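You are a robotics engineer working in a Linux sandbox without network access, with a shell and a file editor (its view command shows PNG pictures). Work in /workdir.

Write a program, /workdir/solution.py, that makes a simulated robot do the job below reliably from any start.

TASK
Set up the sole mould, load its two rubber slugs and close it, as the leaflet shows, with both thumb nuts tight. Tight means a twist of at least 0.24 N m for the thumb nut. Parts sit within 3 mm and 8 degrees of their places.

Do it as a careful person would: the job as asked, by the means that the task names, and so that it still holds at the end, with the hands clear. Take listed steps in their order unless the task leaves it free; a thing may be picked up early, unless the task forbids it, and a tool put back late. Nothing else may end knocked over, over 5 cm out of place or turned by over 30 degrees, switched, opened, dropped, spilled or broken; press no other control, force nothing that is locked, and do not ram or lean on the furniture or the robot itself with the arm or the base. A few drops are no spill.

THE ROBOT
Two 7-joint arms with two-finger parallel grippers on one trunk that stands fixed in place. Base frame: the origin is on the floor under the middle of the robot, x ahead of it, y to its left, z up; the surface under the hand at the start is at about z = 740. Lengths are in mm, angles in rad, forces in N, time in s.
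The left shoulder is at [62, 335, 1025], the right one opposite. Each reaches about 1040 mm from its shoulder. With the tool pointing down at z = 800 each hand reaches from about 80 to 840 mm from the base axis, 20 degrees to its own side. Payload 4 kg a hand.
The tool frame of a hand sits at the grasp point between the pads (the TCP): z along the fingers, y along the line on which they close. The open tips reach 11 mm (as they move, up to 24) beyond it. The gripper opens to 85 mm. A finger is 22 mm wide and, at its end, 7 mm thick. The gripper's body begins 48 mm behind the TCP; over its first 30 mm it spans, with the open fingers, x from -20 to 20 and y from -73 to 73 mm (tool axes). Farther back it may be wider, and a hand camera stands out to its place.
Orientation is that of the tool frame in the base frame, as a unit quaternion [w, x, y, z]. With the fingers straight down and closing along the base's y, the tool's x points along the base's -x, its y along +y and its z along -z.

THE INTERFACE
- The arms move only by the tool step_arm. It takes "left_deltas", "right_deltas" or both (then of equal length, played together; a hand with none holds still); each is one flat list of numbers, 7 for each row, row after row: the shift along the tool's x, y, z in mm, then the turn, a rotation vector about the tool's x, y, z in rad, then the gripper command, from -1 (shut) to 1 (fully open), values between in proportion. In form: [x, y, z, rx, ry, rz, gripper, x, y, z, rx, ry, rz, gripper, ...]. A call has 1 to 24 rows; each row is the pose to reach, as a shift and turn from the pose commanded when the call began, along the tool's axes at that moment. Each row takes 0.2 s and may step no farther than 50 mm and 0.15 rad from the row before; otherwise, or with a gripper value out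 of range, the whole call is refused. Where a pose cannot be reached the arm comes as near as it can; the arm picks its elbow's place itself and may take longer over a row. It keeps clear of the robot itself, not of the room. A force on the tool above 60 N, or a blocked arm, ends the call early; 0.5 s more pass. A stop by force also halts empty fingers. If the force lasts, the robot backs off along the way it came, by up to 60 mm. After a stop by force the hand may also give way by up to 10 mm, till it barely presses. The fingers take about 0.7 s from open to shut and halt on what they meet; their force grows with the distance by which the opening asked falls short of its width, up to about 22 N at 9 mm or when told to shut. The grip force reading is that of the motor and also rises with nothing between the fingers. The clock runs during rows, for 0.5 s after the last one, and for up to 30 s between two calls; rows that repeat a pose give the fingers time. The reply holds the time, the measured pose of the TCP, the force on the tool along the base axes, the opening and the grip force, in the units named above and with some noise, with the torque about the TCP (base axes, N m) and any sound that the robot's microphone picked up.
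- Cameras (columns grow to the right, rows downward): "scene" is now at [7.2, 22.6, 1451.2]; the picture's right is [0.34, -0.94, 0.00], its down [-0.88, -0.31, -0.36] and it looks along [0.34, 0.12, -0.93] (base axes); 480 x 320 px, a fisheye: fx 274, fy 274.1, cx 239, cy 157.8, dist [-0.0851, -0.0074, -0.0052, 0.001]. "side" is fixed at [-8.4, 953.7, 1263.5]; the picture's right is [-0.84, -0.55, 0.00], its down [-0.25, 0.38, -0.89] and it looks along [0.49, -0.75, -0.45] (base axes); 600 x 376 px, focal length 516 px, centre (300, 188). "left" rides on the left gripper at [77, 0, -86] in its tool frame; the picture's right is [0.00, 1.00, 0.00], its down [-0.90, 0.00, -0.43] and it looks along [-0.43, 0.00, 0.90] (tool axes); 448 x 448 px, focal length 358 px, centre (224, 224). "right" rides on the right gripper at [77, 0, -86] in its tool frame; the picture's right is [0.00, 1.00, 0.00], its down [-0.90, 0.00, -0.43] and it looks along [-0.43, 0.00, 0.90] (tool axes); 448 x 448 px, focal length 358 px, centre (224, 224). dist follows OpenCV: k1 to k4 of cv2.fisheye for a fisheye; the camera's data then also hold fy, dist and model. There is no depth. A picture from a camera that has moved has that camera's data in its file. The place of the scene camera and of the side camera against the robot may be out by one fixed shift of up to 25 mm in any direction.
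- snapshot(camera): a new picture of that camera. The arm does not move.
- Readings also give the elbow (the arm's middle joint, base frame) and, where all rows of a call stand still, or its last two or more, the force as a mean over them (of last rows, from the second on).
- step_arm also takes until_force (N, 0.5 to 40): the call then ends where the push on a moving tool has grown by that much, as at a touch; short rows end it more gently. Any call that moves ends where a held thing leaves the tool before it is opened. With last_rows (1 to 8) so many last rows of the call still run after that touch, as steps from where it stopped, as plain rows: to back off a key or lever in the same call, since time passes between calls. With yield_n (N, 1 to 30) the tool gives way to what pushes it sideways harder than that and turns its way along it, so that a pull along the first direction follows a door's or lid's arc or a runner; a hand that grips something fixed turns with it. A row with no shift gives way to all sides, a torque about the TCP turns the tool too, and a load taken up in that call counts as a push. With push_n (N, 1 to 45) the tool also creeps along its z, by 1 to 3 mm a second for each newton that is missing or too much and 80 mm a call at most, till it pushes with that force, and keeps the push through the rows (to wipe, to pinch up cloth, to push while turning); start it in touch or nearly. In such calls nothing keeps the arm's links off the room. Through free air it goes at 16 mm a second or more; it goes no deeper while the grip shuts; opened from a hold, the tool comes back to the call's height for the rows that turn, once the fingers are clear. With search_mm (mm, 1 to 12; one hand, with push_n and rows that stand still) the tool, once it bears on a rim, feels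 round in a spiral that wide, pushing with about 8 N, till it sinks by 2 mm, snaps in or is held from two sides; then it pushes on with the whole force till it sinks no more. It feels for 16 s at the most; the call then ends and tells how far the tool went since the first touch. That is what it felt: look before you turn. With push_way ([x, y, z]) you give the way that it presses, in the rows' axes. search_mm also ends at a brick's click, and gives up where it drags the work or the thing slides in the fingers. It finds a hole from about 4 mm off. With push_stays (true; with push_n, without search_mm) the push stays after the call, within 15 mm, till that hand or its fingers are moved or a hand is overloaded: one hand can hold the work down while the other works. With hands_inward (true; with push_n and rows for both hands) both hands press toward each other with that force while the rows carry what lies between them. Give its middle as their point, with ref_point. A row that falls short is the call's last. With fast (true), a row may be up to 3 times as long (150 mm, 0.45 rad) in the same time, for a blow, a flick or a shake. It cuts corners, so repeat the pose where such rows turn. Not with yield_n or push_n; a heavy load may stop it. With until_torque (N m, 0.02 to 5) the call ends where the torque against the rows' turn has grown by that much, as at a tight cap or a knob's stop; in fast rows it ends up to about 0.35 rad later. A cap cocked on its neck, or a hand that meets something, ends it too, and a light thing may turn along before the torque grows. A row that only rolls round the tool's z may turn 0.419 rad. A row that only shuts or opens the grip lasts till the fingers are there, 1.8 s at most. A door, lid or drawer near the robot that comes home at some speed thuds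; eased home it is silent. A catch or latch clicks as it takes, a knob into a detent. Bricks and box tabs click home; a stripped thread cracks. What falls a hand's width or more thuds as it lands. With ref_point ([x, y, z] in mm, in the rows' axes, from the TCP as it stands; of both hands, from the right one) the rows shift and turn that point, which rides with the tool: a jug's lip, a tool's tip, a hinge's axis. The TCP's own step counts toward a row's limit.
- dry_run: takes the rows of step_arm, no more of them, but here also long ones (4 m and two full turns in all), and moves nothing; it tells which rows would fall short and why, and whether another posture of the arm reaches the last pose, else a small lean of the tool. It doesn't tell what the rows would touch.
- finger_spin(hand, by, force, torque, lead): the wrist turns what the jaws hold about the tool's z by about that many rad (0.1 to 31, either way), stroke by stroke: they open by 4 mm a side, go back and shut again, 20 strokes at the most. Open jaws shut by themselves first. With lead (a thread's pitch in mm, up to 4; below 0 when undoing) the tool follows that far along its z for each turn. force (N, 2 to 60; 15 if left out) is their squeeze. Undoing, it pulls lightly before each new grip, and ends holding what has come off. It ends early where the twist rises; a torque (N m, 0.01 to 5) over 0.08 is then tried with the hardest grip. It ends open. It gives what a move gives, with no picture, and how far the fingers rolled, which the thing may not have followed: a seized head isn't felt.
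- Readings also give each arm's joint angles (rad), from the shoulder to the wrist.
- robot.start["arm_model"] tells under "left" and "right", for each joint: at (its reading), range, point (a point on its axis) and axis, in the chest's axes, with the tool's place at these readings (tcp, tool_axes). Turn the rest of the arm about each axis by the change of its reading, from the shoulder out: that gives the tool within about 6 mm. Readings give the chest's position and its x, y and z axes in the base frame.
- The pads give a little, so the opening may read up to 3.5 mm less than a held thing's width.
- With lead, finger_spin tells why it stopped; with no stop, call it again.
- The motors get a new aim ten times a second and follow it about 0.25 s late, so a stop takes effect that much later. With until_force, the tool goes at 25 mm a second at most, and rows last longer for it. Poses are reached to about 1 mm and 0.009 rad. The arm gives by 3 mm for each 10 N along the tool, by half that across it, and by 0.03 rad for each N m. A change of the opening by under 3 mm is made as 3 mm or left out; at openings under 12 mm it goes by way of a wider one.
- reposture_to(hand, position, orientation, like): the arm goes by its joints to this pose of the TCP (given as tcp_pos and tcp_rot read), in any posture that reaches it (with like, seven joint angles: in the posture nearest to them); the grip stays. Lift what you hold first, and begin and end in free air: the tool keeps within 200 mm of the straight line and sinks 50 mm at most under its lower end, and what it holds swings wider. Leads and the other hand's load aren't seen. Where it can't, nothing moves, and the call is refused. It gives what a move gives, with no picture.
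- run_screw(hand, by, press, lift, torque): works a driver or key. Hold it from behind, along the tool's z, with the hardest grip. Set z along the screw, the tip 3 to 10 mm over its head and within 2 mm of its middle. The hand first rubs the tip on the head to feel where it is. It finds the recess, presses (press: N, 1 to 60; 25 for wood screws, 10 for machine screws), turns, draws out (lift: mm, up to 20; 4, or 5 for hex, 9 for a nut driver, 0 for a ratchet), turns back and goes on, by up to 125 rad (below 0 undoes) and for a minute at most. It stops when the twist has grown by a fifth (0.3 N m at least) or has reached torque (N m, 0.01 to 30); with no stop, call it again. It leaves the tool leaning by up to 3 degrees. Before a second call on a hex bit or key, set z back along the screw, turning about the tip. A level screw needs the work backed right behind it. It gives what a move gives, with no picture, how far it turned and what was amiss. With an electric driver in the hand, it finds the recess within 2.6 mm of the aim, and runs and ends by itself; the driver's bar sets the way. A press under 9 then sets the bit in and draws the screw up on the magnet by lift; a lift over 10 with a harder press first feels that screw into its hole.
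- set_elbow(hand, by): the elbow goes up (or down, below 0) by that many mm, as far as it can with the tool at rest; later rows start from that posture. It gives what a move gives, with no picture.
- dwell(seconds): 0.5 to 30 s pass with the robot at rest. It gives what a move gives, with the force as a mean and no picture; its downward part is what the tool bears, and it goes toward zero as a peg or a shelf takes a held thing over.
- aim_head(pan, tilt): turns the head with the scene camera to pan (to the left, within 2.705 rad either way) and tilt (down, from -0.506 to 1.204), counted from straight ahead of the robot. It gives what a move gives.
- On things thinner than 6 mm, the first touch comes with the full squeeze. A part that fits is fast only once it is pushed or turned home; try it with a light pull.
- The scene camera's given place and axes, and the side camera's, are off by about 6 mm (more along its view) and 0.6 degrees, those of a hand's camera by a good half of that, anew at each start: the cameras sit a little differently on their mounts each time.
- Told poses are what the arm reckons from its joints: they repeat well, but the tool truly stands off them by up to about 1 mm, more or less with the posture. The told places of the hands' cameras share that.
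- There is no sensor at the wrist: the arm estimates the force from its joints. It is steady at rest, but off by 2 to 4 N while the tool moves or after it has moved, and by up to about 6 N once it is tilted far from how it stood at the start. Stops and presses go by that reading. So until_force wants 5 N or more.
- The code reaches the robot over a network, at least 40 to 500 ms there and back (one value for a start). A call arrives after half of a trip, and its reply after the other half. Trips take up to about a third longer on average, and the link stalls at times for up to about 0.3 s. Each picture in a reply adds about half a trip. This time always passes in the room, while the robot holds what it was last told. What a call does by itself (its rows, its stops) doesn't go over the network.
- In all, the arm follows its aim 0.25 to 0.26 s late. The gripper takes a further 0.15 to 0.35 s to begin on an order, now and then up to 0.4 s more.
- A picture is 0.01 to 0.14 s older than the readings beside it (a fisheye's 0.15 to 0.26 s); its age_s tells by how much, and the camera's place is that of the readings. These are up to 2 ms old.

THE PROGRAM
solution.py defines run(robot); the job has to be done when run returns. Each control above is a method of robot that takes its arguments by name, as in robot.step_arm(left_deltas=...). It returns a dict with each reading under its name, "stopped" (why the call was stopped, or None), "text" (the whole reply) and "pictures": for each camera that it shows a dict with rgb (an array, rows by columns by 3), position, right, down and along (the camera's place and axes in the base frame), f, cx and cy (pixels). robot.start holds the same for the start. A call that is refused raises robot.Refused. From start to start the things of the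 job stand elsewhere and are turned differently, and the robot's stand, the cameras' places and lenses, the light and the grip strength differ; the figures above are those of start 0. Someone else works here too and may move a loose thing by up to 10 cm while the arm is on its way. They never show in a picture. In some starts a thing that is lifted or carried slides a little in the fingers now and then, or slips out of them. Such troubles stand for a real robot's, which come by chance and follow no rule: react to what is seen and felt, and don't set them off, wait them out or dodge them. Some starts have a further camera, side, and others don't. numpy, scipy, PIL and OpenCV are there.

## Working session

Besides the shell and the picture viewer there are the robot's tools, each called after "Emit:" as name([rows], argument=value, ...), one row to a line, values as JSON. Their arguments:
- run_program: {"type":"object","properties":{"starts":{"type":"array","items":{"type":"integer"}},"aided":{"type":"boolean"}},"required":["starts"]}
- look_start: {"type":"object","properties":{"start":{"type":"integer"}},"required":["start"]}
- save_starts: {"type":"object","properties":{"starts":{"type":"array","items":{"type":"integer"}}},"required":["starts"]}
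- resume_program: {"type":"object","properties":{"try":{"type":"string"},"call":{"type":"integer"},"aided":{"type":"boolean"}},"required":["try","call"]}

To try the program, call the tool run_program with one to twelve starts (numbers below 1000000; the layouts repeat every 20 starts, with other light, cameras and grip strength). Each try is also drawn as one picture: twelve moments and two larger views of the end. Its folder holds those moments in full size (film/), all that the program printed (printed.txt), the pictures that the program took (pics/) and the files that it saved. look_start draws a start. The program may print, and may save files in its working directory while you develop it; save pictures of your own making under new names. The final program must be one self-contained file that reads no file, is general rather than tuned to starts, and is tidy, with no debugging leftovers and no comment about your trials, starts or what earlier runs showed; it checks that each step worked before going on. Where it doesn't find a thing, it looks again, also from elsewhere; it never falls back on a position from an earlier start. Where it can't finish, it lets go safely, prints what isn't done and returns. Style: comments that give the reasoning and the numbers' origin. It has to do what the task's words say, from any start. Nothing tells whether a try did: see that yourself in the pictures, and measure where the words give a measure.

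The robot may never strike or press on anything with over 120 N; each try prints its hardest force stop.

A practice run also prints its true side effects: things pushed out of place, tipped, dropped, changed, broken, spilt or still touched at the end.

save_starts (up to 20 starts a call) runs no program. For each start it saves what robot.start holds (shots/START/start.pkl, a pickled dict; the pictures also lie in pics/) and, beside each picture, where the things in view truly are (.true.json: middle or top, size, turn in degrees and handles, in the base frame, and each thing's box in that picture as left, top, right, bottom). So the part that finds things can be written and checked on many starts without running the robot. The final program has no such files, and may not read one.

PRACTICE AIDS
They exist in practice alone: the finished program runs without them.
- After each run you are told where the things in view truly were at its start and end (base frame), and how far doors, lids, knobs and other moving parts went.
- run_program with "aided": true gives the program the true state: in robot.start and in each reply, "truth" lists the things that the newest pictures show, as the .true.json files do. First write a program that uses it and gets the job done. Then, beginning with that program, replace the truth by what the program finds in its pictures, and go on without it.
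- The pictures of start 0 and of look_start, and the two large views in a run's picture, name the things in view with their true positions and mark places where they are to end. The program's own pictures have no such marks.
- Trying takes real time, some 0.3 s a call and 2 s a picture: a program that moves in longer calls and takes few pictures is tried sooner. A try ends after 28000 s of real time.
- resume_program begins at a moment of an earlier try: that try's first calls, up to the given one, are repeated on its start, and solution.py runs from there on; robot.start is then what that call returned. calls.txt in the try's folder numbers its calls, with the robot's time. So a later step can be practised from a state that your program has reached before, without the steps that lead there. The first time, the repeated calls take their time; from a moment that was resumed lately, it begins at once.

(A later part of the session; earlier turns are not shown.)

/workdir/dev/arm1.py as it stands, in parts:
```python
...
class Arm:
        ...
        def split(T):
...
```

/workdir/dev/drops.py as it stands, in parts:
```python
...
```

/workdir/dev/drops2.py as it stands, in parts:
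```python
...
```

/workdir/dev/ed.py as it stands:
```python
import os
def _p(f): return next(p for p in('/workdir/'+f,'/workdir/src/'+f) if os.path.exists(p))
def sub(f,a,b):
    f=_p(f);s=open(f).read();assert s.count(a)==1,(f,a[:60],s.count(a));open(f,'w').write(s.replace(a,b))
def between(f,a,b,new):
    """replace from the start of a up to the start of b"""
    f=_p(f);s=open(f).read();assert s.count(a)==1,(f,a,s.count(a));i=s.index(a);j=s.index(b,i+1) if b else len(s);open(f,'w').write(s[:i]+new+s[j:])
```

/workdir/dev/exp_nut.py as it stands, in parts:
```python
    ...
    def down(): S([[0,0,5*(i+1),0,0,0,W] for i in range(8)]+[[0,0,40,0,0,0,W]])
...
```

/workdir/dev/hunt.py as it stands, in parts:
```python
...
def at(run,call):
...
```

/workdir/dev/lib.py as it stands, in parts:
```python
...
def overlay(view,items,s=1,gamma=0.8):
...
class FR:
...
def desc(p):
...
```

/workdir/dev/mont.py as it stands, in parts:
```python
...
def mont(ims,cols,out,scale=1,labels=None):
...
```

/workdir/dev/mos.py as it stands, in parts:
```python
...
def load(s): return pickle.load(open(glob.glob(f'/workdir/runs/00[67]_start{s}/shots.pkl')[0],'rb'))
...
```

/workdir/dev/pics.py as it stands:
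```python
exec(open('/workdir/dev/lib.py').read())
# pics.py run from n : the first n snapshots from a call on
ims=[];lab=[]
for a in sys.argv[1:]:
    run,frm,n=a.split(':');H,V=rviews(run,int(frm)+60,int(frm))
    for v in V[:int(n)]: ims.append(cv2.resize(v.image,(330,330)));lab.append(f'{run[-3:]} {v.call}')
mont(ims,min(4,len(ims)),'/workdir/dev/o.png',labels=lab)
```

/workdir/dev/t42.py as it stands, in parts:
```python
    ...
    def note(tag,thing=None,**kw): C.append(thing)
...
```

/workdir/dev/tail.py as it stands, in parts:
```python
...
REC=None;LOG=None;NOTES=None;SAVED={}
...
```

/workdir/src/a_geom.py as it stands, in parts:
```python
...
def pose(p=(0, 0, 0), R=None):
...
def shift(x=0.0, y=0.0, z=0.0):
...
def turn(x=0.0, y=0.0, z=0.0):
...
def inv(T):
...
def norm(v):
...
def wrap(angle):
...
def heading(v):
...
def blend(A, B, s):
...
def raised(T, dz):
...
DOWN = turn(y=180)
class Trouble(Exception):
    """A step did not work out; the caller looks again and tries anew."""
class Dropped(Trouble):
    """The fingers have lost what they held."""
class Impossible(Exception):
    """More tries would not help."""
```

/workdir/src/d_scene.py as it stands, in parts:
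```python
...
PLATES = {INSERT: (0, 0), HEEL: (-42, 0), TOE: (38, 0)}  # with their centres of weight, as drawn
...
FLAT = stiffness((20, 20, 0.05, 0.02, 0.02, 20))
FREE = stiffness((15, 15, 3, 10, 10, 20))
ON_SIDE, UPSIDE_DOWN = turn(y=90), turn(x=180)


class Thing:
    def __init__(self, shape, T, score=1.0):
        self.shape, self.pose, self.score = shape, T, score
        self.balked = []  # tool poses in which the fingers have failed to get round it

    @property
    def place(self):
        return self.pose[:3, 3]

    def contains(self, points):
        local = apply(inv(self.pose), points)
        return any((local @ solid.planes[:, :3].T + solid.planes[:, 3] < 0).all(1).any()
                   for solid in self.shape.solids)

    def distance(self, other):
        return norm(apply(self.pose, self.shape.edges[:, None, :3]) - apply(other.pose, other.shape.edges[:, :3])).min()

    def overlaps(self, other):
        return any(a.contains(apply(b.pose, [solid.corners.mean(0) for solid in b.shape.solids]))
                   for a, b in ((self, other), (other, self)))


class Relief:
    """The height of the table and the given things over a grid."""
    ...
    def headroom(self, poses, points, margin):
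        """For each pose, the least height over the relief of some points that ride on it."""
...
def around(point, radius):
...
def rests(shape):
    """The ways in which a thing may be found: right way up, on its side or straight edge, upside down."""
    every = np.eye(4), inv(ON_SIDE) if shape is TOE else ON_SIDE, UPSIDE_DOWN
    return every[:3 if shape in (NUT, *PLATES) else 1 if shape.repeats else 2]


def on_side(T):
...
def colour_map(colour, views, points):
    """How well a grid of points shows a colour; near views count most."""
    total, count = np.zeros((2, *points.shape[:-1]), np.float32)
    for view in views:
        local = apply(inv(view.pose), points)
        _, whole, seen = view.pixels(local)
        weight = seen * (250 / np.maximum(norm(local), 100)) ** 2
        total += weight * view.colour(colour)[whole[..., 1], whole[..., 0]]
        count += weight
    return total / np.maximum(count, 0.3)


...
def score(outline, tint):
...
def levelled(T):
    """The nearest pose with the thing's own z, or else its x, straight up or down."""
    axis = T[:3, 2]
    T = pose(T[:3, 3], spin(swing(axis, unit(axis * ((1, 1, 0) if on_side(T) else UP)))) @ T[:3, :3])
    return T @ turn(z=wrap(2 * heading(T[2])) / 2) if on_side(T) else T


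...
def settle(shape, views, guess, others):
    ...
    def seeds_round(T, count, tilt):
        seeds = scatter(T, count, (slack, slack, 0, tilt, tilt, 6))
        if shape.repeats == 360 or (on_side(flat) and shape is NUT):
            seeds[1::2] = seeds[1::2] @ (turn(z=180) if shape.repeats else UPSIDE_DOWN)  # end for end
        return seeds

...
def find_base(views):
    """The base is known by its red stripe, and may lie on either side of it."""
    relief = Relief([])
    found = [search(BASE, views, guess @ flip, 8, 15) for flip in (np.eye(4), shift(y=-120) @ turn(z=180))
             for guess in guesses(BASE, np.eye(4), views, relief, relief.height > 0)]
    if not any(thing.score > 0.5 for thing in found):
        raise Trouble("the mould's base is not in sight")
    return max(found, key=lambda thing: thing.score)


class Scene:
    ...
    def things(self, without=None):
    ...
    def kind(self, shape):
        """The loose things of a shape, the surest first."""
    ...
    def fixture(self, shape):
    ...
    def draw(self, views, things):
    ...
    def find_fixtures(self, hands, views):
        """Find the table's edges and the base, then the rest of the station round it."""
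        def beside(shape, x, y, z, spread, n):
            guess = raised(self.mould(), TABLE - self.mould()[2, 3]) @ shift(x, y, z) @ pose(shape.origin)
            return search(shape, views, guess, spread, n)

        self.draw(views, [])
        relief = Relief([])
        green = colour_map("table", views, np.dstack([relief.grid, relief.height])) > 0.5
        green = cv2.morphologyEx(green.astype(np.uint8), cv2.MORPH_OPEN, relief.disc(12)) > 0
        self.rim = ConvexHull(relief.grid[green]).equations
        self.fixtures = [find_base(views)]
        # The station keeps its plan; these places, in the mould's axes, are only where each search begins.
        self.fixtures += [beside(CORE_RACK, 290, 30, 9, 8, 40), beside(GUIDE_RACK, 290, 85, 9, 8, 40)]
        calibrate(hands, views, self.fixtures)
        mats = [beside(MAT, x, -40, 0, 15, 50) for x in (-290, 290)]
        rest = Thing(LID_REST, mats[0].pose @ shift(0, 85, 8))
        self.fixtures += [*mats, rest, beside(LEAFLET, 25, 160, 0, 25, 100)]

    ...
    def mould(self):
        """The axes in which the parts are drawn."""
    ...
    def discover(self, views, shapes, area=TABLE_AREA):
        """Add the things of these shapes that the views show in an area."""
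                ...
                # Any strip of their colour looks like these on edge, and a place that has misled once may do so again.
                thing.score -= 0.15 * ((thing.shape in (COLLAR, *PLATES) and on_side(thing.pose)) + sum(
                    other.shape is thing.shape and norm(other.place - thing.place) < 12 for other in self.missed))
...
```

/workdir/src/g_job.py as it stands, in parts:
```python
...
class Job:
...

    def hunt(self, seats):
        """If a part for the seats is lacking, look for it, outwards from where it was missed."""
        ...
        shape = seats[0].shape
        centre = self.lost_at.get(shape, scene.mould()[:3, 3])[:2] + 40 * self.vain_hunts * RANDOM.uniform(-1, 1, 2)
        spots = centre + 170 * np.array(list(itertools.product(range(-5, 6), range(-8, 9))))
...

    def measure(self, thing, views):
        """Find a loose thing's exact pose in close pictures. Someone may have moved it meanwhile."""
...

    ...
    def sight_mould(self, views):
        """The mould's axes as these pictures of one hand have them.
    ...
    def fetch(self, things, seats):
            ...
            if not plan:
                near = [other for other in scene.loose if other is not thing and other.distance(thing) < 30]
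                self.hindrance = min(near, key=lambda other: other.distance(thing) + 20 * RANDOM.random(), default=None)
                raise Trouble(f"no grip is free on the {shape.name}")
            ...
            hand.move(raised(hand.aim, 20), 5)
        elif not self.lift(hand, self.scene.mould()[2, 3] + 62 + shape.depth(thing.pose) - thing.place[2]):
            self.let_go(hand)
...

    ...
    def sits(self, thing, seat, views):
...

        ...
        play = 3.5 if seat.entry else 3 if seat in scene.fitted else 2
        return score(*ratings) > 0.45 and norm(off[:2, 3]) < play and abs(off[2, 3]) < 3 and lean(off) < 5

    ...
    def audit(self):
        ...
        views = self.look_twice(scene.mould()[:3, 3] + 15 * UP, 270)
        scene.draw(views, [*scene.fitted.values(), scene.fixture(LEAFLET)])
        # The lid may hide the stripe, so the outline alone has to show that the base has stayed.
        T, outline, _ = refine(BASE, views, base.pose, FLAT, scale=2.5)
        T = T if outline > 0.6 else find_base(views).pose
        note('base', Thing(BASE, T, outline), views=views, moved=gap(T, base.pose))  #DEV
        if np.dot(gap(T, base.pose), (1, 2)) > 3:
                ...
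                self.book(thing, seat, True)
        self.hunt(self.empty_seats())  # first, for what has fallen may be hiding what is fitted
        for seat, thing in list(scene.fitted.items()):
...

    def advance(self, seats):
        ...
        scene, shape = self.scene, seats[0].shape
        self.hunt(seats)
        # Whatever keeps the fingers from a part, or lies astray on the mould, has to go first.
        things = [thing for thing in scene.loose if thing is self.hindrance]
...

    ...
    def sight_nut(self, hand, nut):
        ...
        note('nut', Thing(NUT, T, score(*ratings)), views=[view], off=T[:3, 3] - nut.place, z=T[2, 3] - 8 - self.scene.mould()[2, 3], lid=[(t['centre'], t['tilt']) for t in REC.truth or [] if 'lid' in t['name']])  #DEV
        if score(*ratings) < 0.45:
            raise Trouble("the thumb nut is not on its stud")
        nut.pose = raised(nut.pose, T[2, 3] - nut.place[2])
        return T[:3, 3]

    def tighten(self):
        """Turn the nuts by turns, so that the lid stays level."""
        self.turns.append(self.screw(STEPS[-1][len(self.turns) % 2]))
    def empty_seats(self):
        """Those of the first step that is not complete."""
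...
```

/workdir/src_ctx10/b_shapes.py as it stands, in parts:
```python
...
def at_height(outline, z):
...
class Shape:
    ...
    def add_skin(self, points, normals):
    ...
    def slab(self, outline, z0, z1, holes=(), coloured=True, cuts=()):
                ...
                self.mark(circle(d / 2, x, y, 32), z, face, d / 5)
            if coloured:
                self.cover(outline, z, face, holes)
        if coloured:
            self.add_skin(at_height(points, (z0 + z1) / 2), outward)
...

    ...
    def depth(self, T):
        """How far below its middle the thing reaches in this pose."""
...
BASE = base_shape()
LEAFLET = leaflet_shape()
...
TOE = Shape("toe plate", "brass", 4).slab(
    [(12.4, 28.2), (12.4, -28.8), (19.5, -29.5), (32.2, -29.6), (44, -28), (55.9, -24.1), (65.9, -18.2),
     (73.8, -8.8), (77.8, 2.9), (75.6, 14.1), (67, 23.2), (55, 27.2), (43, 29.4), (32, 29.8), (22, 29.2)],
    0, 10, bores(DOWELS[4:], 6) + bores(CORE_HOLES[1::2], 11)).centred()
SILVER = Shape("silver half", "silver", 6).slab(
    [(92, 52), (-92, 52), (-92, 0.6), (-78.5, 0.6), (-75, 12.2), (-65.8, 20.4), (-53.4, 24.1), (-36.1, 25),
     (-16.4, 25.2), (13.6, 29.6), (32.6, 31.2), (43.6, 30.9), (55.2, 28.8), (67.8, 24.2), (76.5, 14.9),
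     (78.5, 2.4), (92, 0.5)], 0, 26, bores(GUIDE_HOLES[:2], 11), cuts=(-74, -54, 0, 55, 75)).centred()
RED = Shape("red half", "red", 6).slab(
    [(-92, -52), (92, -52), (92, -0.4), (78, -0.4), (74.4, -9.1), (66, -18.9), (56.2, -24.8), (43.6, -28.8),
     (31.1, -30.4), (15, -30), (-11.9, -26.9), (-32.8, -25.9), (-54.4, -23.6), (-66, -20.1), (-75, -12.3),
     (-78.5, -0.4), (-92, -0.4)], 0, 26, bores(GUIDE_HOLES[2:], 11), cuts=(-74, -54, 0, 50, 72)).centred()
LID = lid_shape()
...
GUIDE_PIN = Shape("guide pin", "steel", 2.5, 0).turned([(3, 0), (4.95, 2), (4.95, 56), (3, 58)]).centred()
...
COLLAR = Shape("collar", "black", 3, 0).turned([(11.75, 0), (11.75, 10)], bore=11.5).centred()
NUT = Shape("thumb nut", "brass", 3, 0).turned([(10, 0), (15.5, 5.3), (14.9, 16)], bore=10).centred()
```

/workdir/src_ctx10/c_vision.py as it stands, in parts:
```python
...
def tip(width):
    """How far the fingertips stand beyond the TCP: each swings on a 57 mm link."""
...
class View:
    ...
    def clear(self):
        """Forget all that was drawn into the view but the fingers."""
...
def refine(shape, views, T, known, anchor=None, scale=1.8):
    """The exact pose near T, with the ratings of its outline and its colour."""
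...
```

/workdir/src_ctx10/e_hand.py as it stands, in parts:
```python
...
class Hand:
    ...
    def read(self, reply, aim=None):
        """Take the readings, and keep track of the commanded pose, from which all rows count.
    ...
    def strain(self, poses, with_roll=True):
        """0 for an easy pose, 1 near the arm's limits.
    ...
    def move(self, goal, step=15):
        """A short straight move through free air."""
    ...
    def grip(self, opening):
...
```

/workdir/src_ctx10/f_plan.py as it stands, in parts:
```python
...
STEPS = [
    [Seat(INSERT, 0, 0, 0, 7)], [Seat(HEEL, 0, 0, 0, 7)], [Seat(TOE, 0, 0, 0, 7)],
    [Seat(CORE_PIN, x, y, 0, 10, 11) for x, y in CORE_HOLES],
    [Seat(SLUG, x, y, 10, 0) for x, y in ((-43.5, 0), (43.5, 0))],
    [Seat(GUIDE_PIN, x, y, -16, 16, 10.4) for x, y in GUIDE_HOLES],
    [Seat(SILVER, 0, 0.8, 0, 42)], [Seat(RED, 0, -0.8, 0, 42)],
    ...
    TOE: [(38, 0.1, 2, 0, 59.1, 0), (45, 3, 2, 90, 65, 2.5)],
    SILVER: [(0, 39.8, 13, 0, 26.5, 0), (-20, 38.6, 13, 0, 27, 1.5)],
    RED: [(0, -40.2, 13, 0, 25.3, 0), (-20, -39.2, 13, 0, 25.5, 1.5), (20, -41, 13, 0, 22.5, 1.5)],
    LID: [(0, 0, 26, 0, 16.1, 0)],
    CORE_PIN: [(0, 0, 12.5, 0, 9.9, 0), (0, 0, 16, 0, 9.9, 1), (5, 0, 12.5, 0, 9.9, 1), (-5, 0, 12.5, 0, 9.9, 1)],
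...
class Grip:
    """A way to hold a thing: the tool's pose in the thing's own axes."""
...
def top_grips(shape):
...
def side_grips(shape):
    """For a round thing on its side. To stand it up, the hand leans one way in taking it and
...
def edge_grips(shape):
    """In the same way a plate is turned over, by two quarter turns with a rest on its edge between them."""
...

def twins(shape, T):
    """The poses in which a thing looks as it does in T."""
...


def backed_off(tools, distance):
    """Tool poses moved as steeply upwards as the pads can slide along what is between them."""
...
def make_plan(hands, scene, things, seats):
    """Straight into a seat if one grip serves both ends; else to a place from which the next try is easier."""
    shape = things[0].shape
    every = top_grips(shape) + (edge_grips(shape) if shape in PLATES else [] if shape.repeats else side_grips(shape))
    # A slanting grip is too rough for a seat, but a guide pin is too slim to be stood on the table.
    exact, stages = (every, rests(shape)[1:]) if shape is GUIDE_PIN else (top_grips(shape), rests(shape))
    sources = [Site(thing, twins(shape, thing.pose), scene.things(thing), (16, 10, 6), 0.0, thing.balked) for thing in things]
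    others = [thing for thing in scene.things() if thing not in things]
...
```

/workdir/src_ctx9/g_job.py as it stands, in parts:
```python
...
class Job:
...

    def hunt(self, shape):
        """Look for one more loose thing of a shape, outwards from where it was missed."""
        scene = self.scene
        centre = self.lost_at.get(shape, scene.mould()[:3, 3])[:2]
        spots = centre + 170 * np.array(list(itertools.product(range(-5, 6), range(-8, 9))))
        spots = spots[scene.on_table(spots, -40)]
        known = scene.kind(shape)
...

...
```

```bash
cd /workdir; python3 - <<'E'
exec(open('/workdir/dev/ed.py').read())
sub('b_shapes.py','''        if coloured:
            self.add_skin(at_height(points, (z0 + z1) / 2), outward)
''','''        for z in np.linspace(z0, z1, int((z1 - z0) / 7) + 2)[1:-1] if coloured else ():
            self.add_skin(at_height(points, z), outward)
''')
sub('d_scene.py','''ON_SIDE, UPSIDE_DOWN = turn(y=90), turn(x=180)
''','''ON_SIDE, UPSIDE_DOWN = turn(y=90), turn(x=180)
ON_BACK = {SILVER: turn(x=-90), RED: turn(x=90)}  # a half on its straight outer face
''')
sub('d_scene.py','''    every = np.eye(4), inv(ON_SIDE) if shape is TOE else ON_SIDE, UPSIDE_DOWN
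    return every[:3 if shape in (NUT, *PLATES) else 1 if shape.repeats else 2]
''','''    every = np.eye(4), ON_BACK.get(shape, inv(ON_SIDE) if shape is TOE else ON_SIDE), UPSIDE_DOWN
    return every[:3 if shape in (NUT, *PLATES) else 1 if shape is LID else 2]
''')
sub('d_scene.py','''    """The nearest pose with the thing's own z, or else its x, straight up or down."""
''','''    """The nearest pose with one of the thing's own axes straight up or down."""
''')
sub('d_scene.py','wrap(2 * heading(T[2])) / 2)','wrap(4 * heading(T[2])) / 4)')
sub('d_scene.py','''            seeds[1::2] = seeds[1::2] @ (turn(z=180) if shape.repeats else UPSIDE_DOWN)  # end for end
''','''            seeds[1::2] = seeds[1::2] @ turn(*180 * flat[2, :3])  # end for end
''')
sub('d_scene.py','''((thing.shape in (COLLAR, *PLATES) and on_side(thing.pose)) + sum(''','''((thing.shape in (COLLAR, *PLATES, *ON_BACK) and on_side(thing.pose)) + sum(''')
sub('d_scene.py','''    if not any(thing.score > 0.5 for thing in found):
        raise Trouble("the mould's base is not in sight")
    return max(found, key=lambda thing: thing.score)
''','''    return max((thing for thing in found if thing.score > 0.5), key=lambda thing: thing.score, default=None)
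''')
sub('d_scene.py','''    """The base is known by its red stripe, and may lie on either side of it."""
''','''    """The base, or None. It is known by its red stripe, and may lie on either side of it."""
''')
sub('d_scene.py','''        self.fixtures = [find_base(views)]
''','''        base = find_base(views)
        if not base:
            raise Trouble("the mould's base is not in sight")
        self.fixtures = [base]
''')
sub('f_plan.py','''    SILVER: [(0, 39.8, 13, 0, 26.5, 0), (-20, 38.6, 13, 0, 27, 1.5)],
    RED: [(0, -40.2, 13, 0, 25.3, 0), (-20, -39.2, 13, 0, 25.5, 1.5), (20, -41, 13, 0, 22.5, 1.5)],
''','''    SILVER: [(0, 39.8, 13, 0, 26.5, 0), (-20, 38.6, 13, 0, 27, 1.5), (20, 40.8, 13, 0, 23.5, 1.5),
             (-35, 38.3, 13, 0, 27.5, 4), (35, 41.2, 13, 0, 22, 4)],
    RED: [(0, -40.2, 13, 0, 25.3, 0), (-20, -39.2, 13, 0, 25.5, 1.5), (20, -41, 13, 0, 22.5, 1.5),
          (-35, -38.3, 13, 0, 27.3, 4), (35, -40.2, 13, 0, 23.5, 4)],
''')
sub('f_plan.py','''def twins(shape, T):''','''def back_grips(shape):
    """A half on its back is taken by its two faces. It is set down leaning by 42 degrees, where the
    lower finger just clears the table, and tips over by itself: it would balance at 53."""
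    return [Grip(inv(ON_BACK[shape]) @ shift(x, 0, 15 - shape.size[1] / 2) @ turn(z=back) @ DOWN @ shift(z=-tip(26)),
                 26, 3 + abs(x) / 15) for x in (0, -20, 20) for back in (0, 180)]


def twins(shape, T):''')
sub('f_plan.py','''    every = top_grips(shape) + (edge_grips(shape) if shape in PLATES else [] if shape.repeats else side_grips(shape))
    # A slanting grip is too rough for a seat, but a guide pin is too slim to be stood on the table.
    exact, stages = (every, rests(shape)[1:]) if shape is GUIDE_PIN else (top_grips(shape), rests(shape))
''','''    exact, stages = top_grips(shape), rests(shape)  # a slanting grip is too rough for a seat
    every = exact + (edge_grips(shape) if shape in PLATES else back_grips(shape) if shape in ON_BACK
                     else [] if shape is LID else side_grips(shape))
    if shape is GUIDE_PIN:  # too slim to be stood on the table
        exact, stages = every, stages[1:]
    elif shape in ON_BACK:
        stages = stages[0], blend(*stages, 42 / 90)
''')
between('g_job.py','    def hunt(self, seats):','        centre = self.lost_at','''    def hunt(self, shape):
        """If a part of this shape is lacking, look for it, outwards from where it was missed."""
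        scene = self.scene
        if len(scene.kind(shape)) >= sum(seat.shape is shape and seat not in scene.fitted for step in STEPS for seat in step):
            return None
''')
sub('g_job.py','''    def measure(self, thing, views):''','''    def gather(self):
        """Find all that was lost, before it gets in the way, and the parts that are next."""
        for shape in [*self.lost_at, *[seat.shape for seat in self.empty_seats()[:1]]]:
            self.hunt(shape)

    def measure(self, thing, views):''')
sub('g_job.py','''        self.hunt(self.empty_seats())  # first''','''        self.gather()  # first''')
sub('g_job.py','''        self.hunt(seats)
''','''        self.gather()
''')
sub('g_job.py','''        scene.draw(views, [*scene.fitted.values(), scene.fixture(LEAFLET)])
        # The lid may hide the stripe, so the outline alone has to show that the base has stayed.
        T, outline, _ = refine(BASE, views, base.pose, FLAT, scale=2.5)
        T = T if outline > 0.6 else find_base(views).pose
''','''        scene.draw(views, [*scene.fitted.values(), *scene.loose, scene.fixture(LEAFLET)])
        # The lid may hide the stripe, so the outline alone has to show that the base has stayed.
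        # If it is found neither there nor elsewhere, something has fallen over it.
        T, outline, _ = refine(BASE, views, base.pose, FLAT, scale=2.5)
        T = T if outline > 0.6 else (find_base(views) or base).pose
''')
sub('g_job.py','''        for view in views:
            view.draw(shape.solids, T)
        off = inv(self.sight_mould(views) @ seat.pose) @ T
''','''        if score(*ratings) < 0.45:
            note('unseen', Thing(shape, T, score(*ratings)), views=views, ratings=ratings)  #DEV
            return False
        for view in views:
            view.draw(shape.solids, T)
        off = inv(self.sight_mould(views) @ seat.pose) @ T
''')
sub('g_job.py','''        return score(*ratings) > 0.45 and norm(off[:2, 3]) < play''','''        return norm(off[:2, 3]) < play''')
sub('g_job.py','''                near = [other for other in scene.loose if other is not thing and other.distance(thing) < 30]
''','''                # A neighbour may be moved out of the way, but not from under it.
                near = [other for other in scene.loose if other is not thing and other.distance(thing) < 30
                        and other.place[2] > thing.place[2] - 12]
''')
E
cat > dev/t66.py <<'E'
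case_only=lib_only=1
exec(open('/workdir/dev/t59.py').read());exec(open('/workdir/dev/hunt.py').read().split('\n',1)[1])
r=FR();H=[Hand(r,s) for s in('left','right')]
sc,V=at('023_start230',461)
seats=[s for st in STEPS for s in st];sc.fitted={min((s for s in seats if s.shape is t.shape),key=lambda s:norm((sc.mould()@s.pose)[:3,3]-t.place)):t for t in sc.fitted.values()}
old=list(sc.loose);sc.discover(V,[RED],around(np.array([380,330]),240));new=[t for t in sc.loose if t not in old];print([(t.place,t.score,t.pose[:3,:3]) for t in new])
t0=time.time();p=make_plan(H,sc,new[:1],STEPS[7]);print(p and (desc(p),p.goal,p.take,p.leave),time.time()-t0)
mont([overlay(v,[(RED,t.pose) for t in new]) for v in V if not v.clear()],2,'/workdir/dev/o.png')
E
python3 dev/t66.py
```

```text
[(array([382.84, 280.36, 765.8 ]), np.float64(0.7814500628572129), array([[ 0.03,  0.  , -1.  ],
       [-1.  , -0.  , -0.03],
       [-0.  ,  1.  ,  0.  ]]))]
('r*12p90o10', array([[  0.  ,   0.74,  -0.67, 444.  ],
       [ -1.  ,   0.  ,  -0.  , -62.  ],
       [  0.  ,   0.67,   0.74, 775.91],
       [  0.  ,   0.  ,   0.  ,   1.  ]]), array([[ -0.03,   1.  ,  -0.  , 382.84],
       [  1.  ,   0.03,   0.  , 280.36],
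       [  0.  ,  -0.  ,  -1.  , 778.87],
       [  0.  ,   0.  ,   0.  ,   1.  ]]), array([[ -0.  ,   0.67,  -0.74, 453.71],
       [  1.  ,   0.  ,  -0.  , -61.99],
       [ -0.  ,  -0.74,  -0.67, 784.65],
       [  0.  ,   0.  ,   0.  ,   1.  ]])) 3.140610456466675
```

View /workdir/dev/o.png

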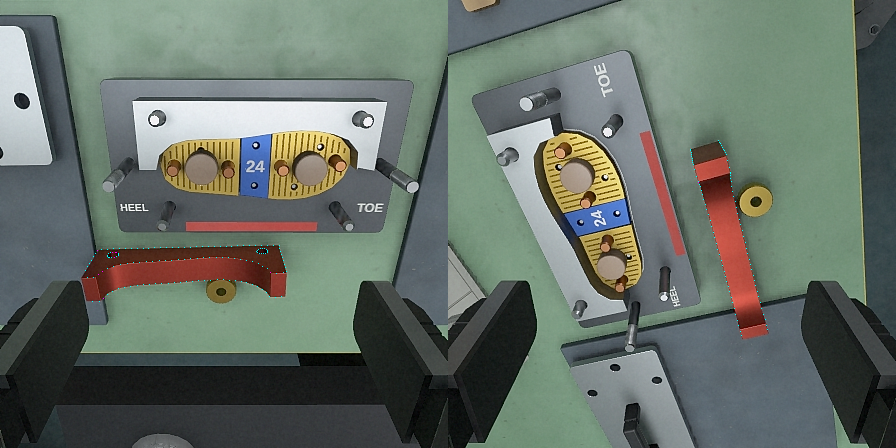

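```bash
cd /workdir; python3 - <<'E'
exec(open('/workdir/dev/ed.py').read())
sub('g_job.py','''                        and other.place[2] > thing.place[2] - 12]''','''                        and other.bottom > thing.bottom - 4]''')
sub('d_scene.py','''    def contains(self, points):''','''    @property
    def bottom(self):
        return self.pose[2, 3] - self.shape.depth(self.pose)

    def contains(self, points):''')
sub('g_job.py','''self.scene.mould()[2, 3] + 62 + shape.depth(thing.pose) - thing.place[2]):''','''self.scene.mould()[2, 3] + 62 - thing.bottom):''')
E
cat >> dev/inject.py <<'E'
_hunt=_Job.hunt;T0=time.time()
def hunt(s,shape):
    if s.vain_hunts or time.time()-T0>2700: raise Impossible('dev limit')
    return _hunt(s,shape)
_Job.hunt=hunt
_look=_Job.look;LOOKS={'n':0,'g':0}
def look(s,*a):
    n=len(s.scene.fitted)+len(s.turns);LOOKS['n']=LOOKS['n']+1 if n==LOOKS['g'] else 0;LOOKS['g']=n
    if LOOKS['n']>55: LOOKS['n']=0;raise Impossible('dev limit on looks')
    return _look(s,*a)
_Job.look=look
E
cat > dev/mode_b.py <<'E'
ODDS={SILVER:(.7,2),RED:(.7,2),LID:(.8,3)}
STEPS[:]=STEPS[:9]
_Job.left_to_do=lambda s:s.empty_seats() and 'parts'
_fetch=_Job.fetch
def fetch(s,things,seats):
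    p=_fetch(s,things,seats);h=p.hand;sh=p.thing.shape
    if sh in ON_BACK and ('back',sh) not in INJ:
        INJ['back',sh]=1
        if (int(np.asarray(REC.start['pictures']['left']['rgb']).sum())+(sh is RED))%2:
            held=h.pose@h.load.pose;T=raised(held,25)@blend(np.eye(4),ON_BACK[sh],.72)@inv(h.load.pose);top=raised(h.aim,25)
            if h.strain(T[None])[0]<1 and headroom(Relief(s.scene.things()),T[None],40,3)[0]>3:
                h.move(top);h.move(T);note('INJECT',what=sh.name,back=1);load,h.load=h.load,None;h.grip(60);h.move(raised(backed_off(h.aim,30),40));h.move(raised(top,60));h.load=load;h.grip(0) if 0 else None;h.span=200
                raise Dropped('tipped')
    return p
_Job.fetch=fetch
E
sh dev/mk.sh dev/tail.py dev/inject.py dev/mode_b.py; cat dev/replay.py | head -20; python3 dev/tdisc.py 023_start220 023_start227 023_start233 017_start84 2>&1 | cut -c1-200
```

```text
# replay.py RUN: runs ../solution.py against the recorded replies while the kinds of call agree
import sys,os,pickle,cv2,runpy,tempfile
R=[];f=open(f'/workdir/runs/{sys.argv[1]}/replies.pkl','rb')
while True:
    try: R.append(pickle.load(f))
    except Exception: break
for _,_,o in R:
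    for p in o.get('pictures',{}).values(): p['rgb']=cv2.imdecode(p['rgb'],1)
class End(BaseException): pass
class Robot:
    start=R[0][2];i=0
    class Refused(Exception): pass
    def __getattr__(s,name):
        def call(**kw):
            s.i+=1
            if s.i>=len(R) or R[s.i][0]!=name: raise End(f'diverges at {s.i}/{len(R)} {name}')
            return R[s.i][2]
        return call
d=tempfile.mkdtemp();os.chdir(d)
try: runpy.run_path('/workdir/solution.py')['run'](Robot())
023_start220 
023_start227  | collar 0.88(370,95,t0) 0.81(614,-308,t0) 0.52(735,550,t101)
023_start233 
017_start84 
```

```bash
cd /workdir
timeout 500 python3 dev/replay.py 023_start228 2>&1 | tail -5 | cut -c1-200
```

```text
123 282s down err=[0.64 0.21 0.03] force=[-0.9 -0.4 -2.7] width=59.2
126 285s mould base s0.85 n=142 off=[-0.16 0.25 -0.34 -0.22]
126 285s seated toe plate s0.91 tru[-0.5 -0.12 -0.5]t0 off=[-0.25 0.57 -0.16] turn=[0.68 -0.18 0.06] ratings=[0.91 0.95]
128 291s END real=41.7 cpu=41.3
diverges at 129/705 step_arm
```

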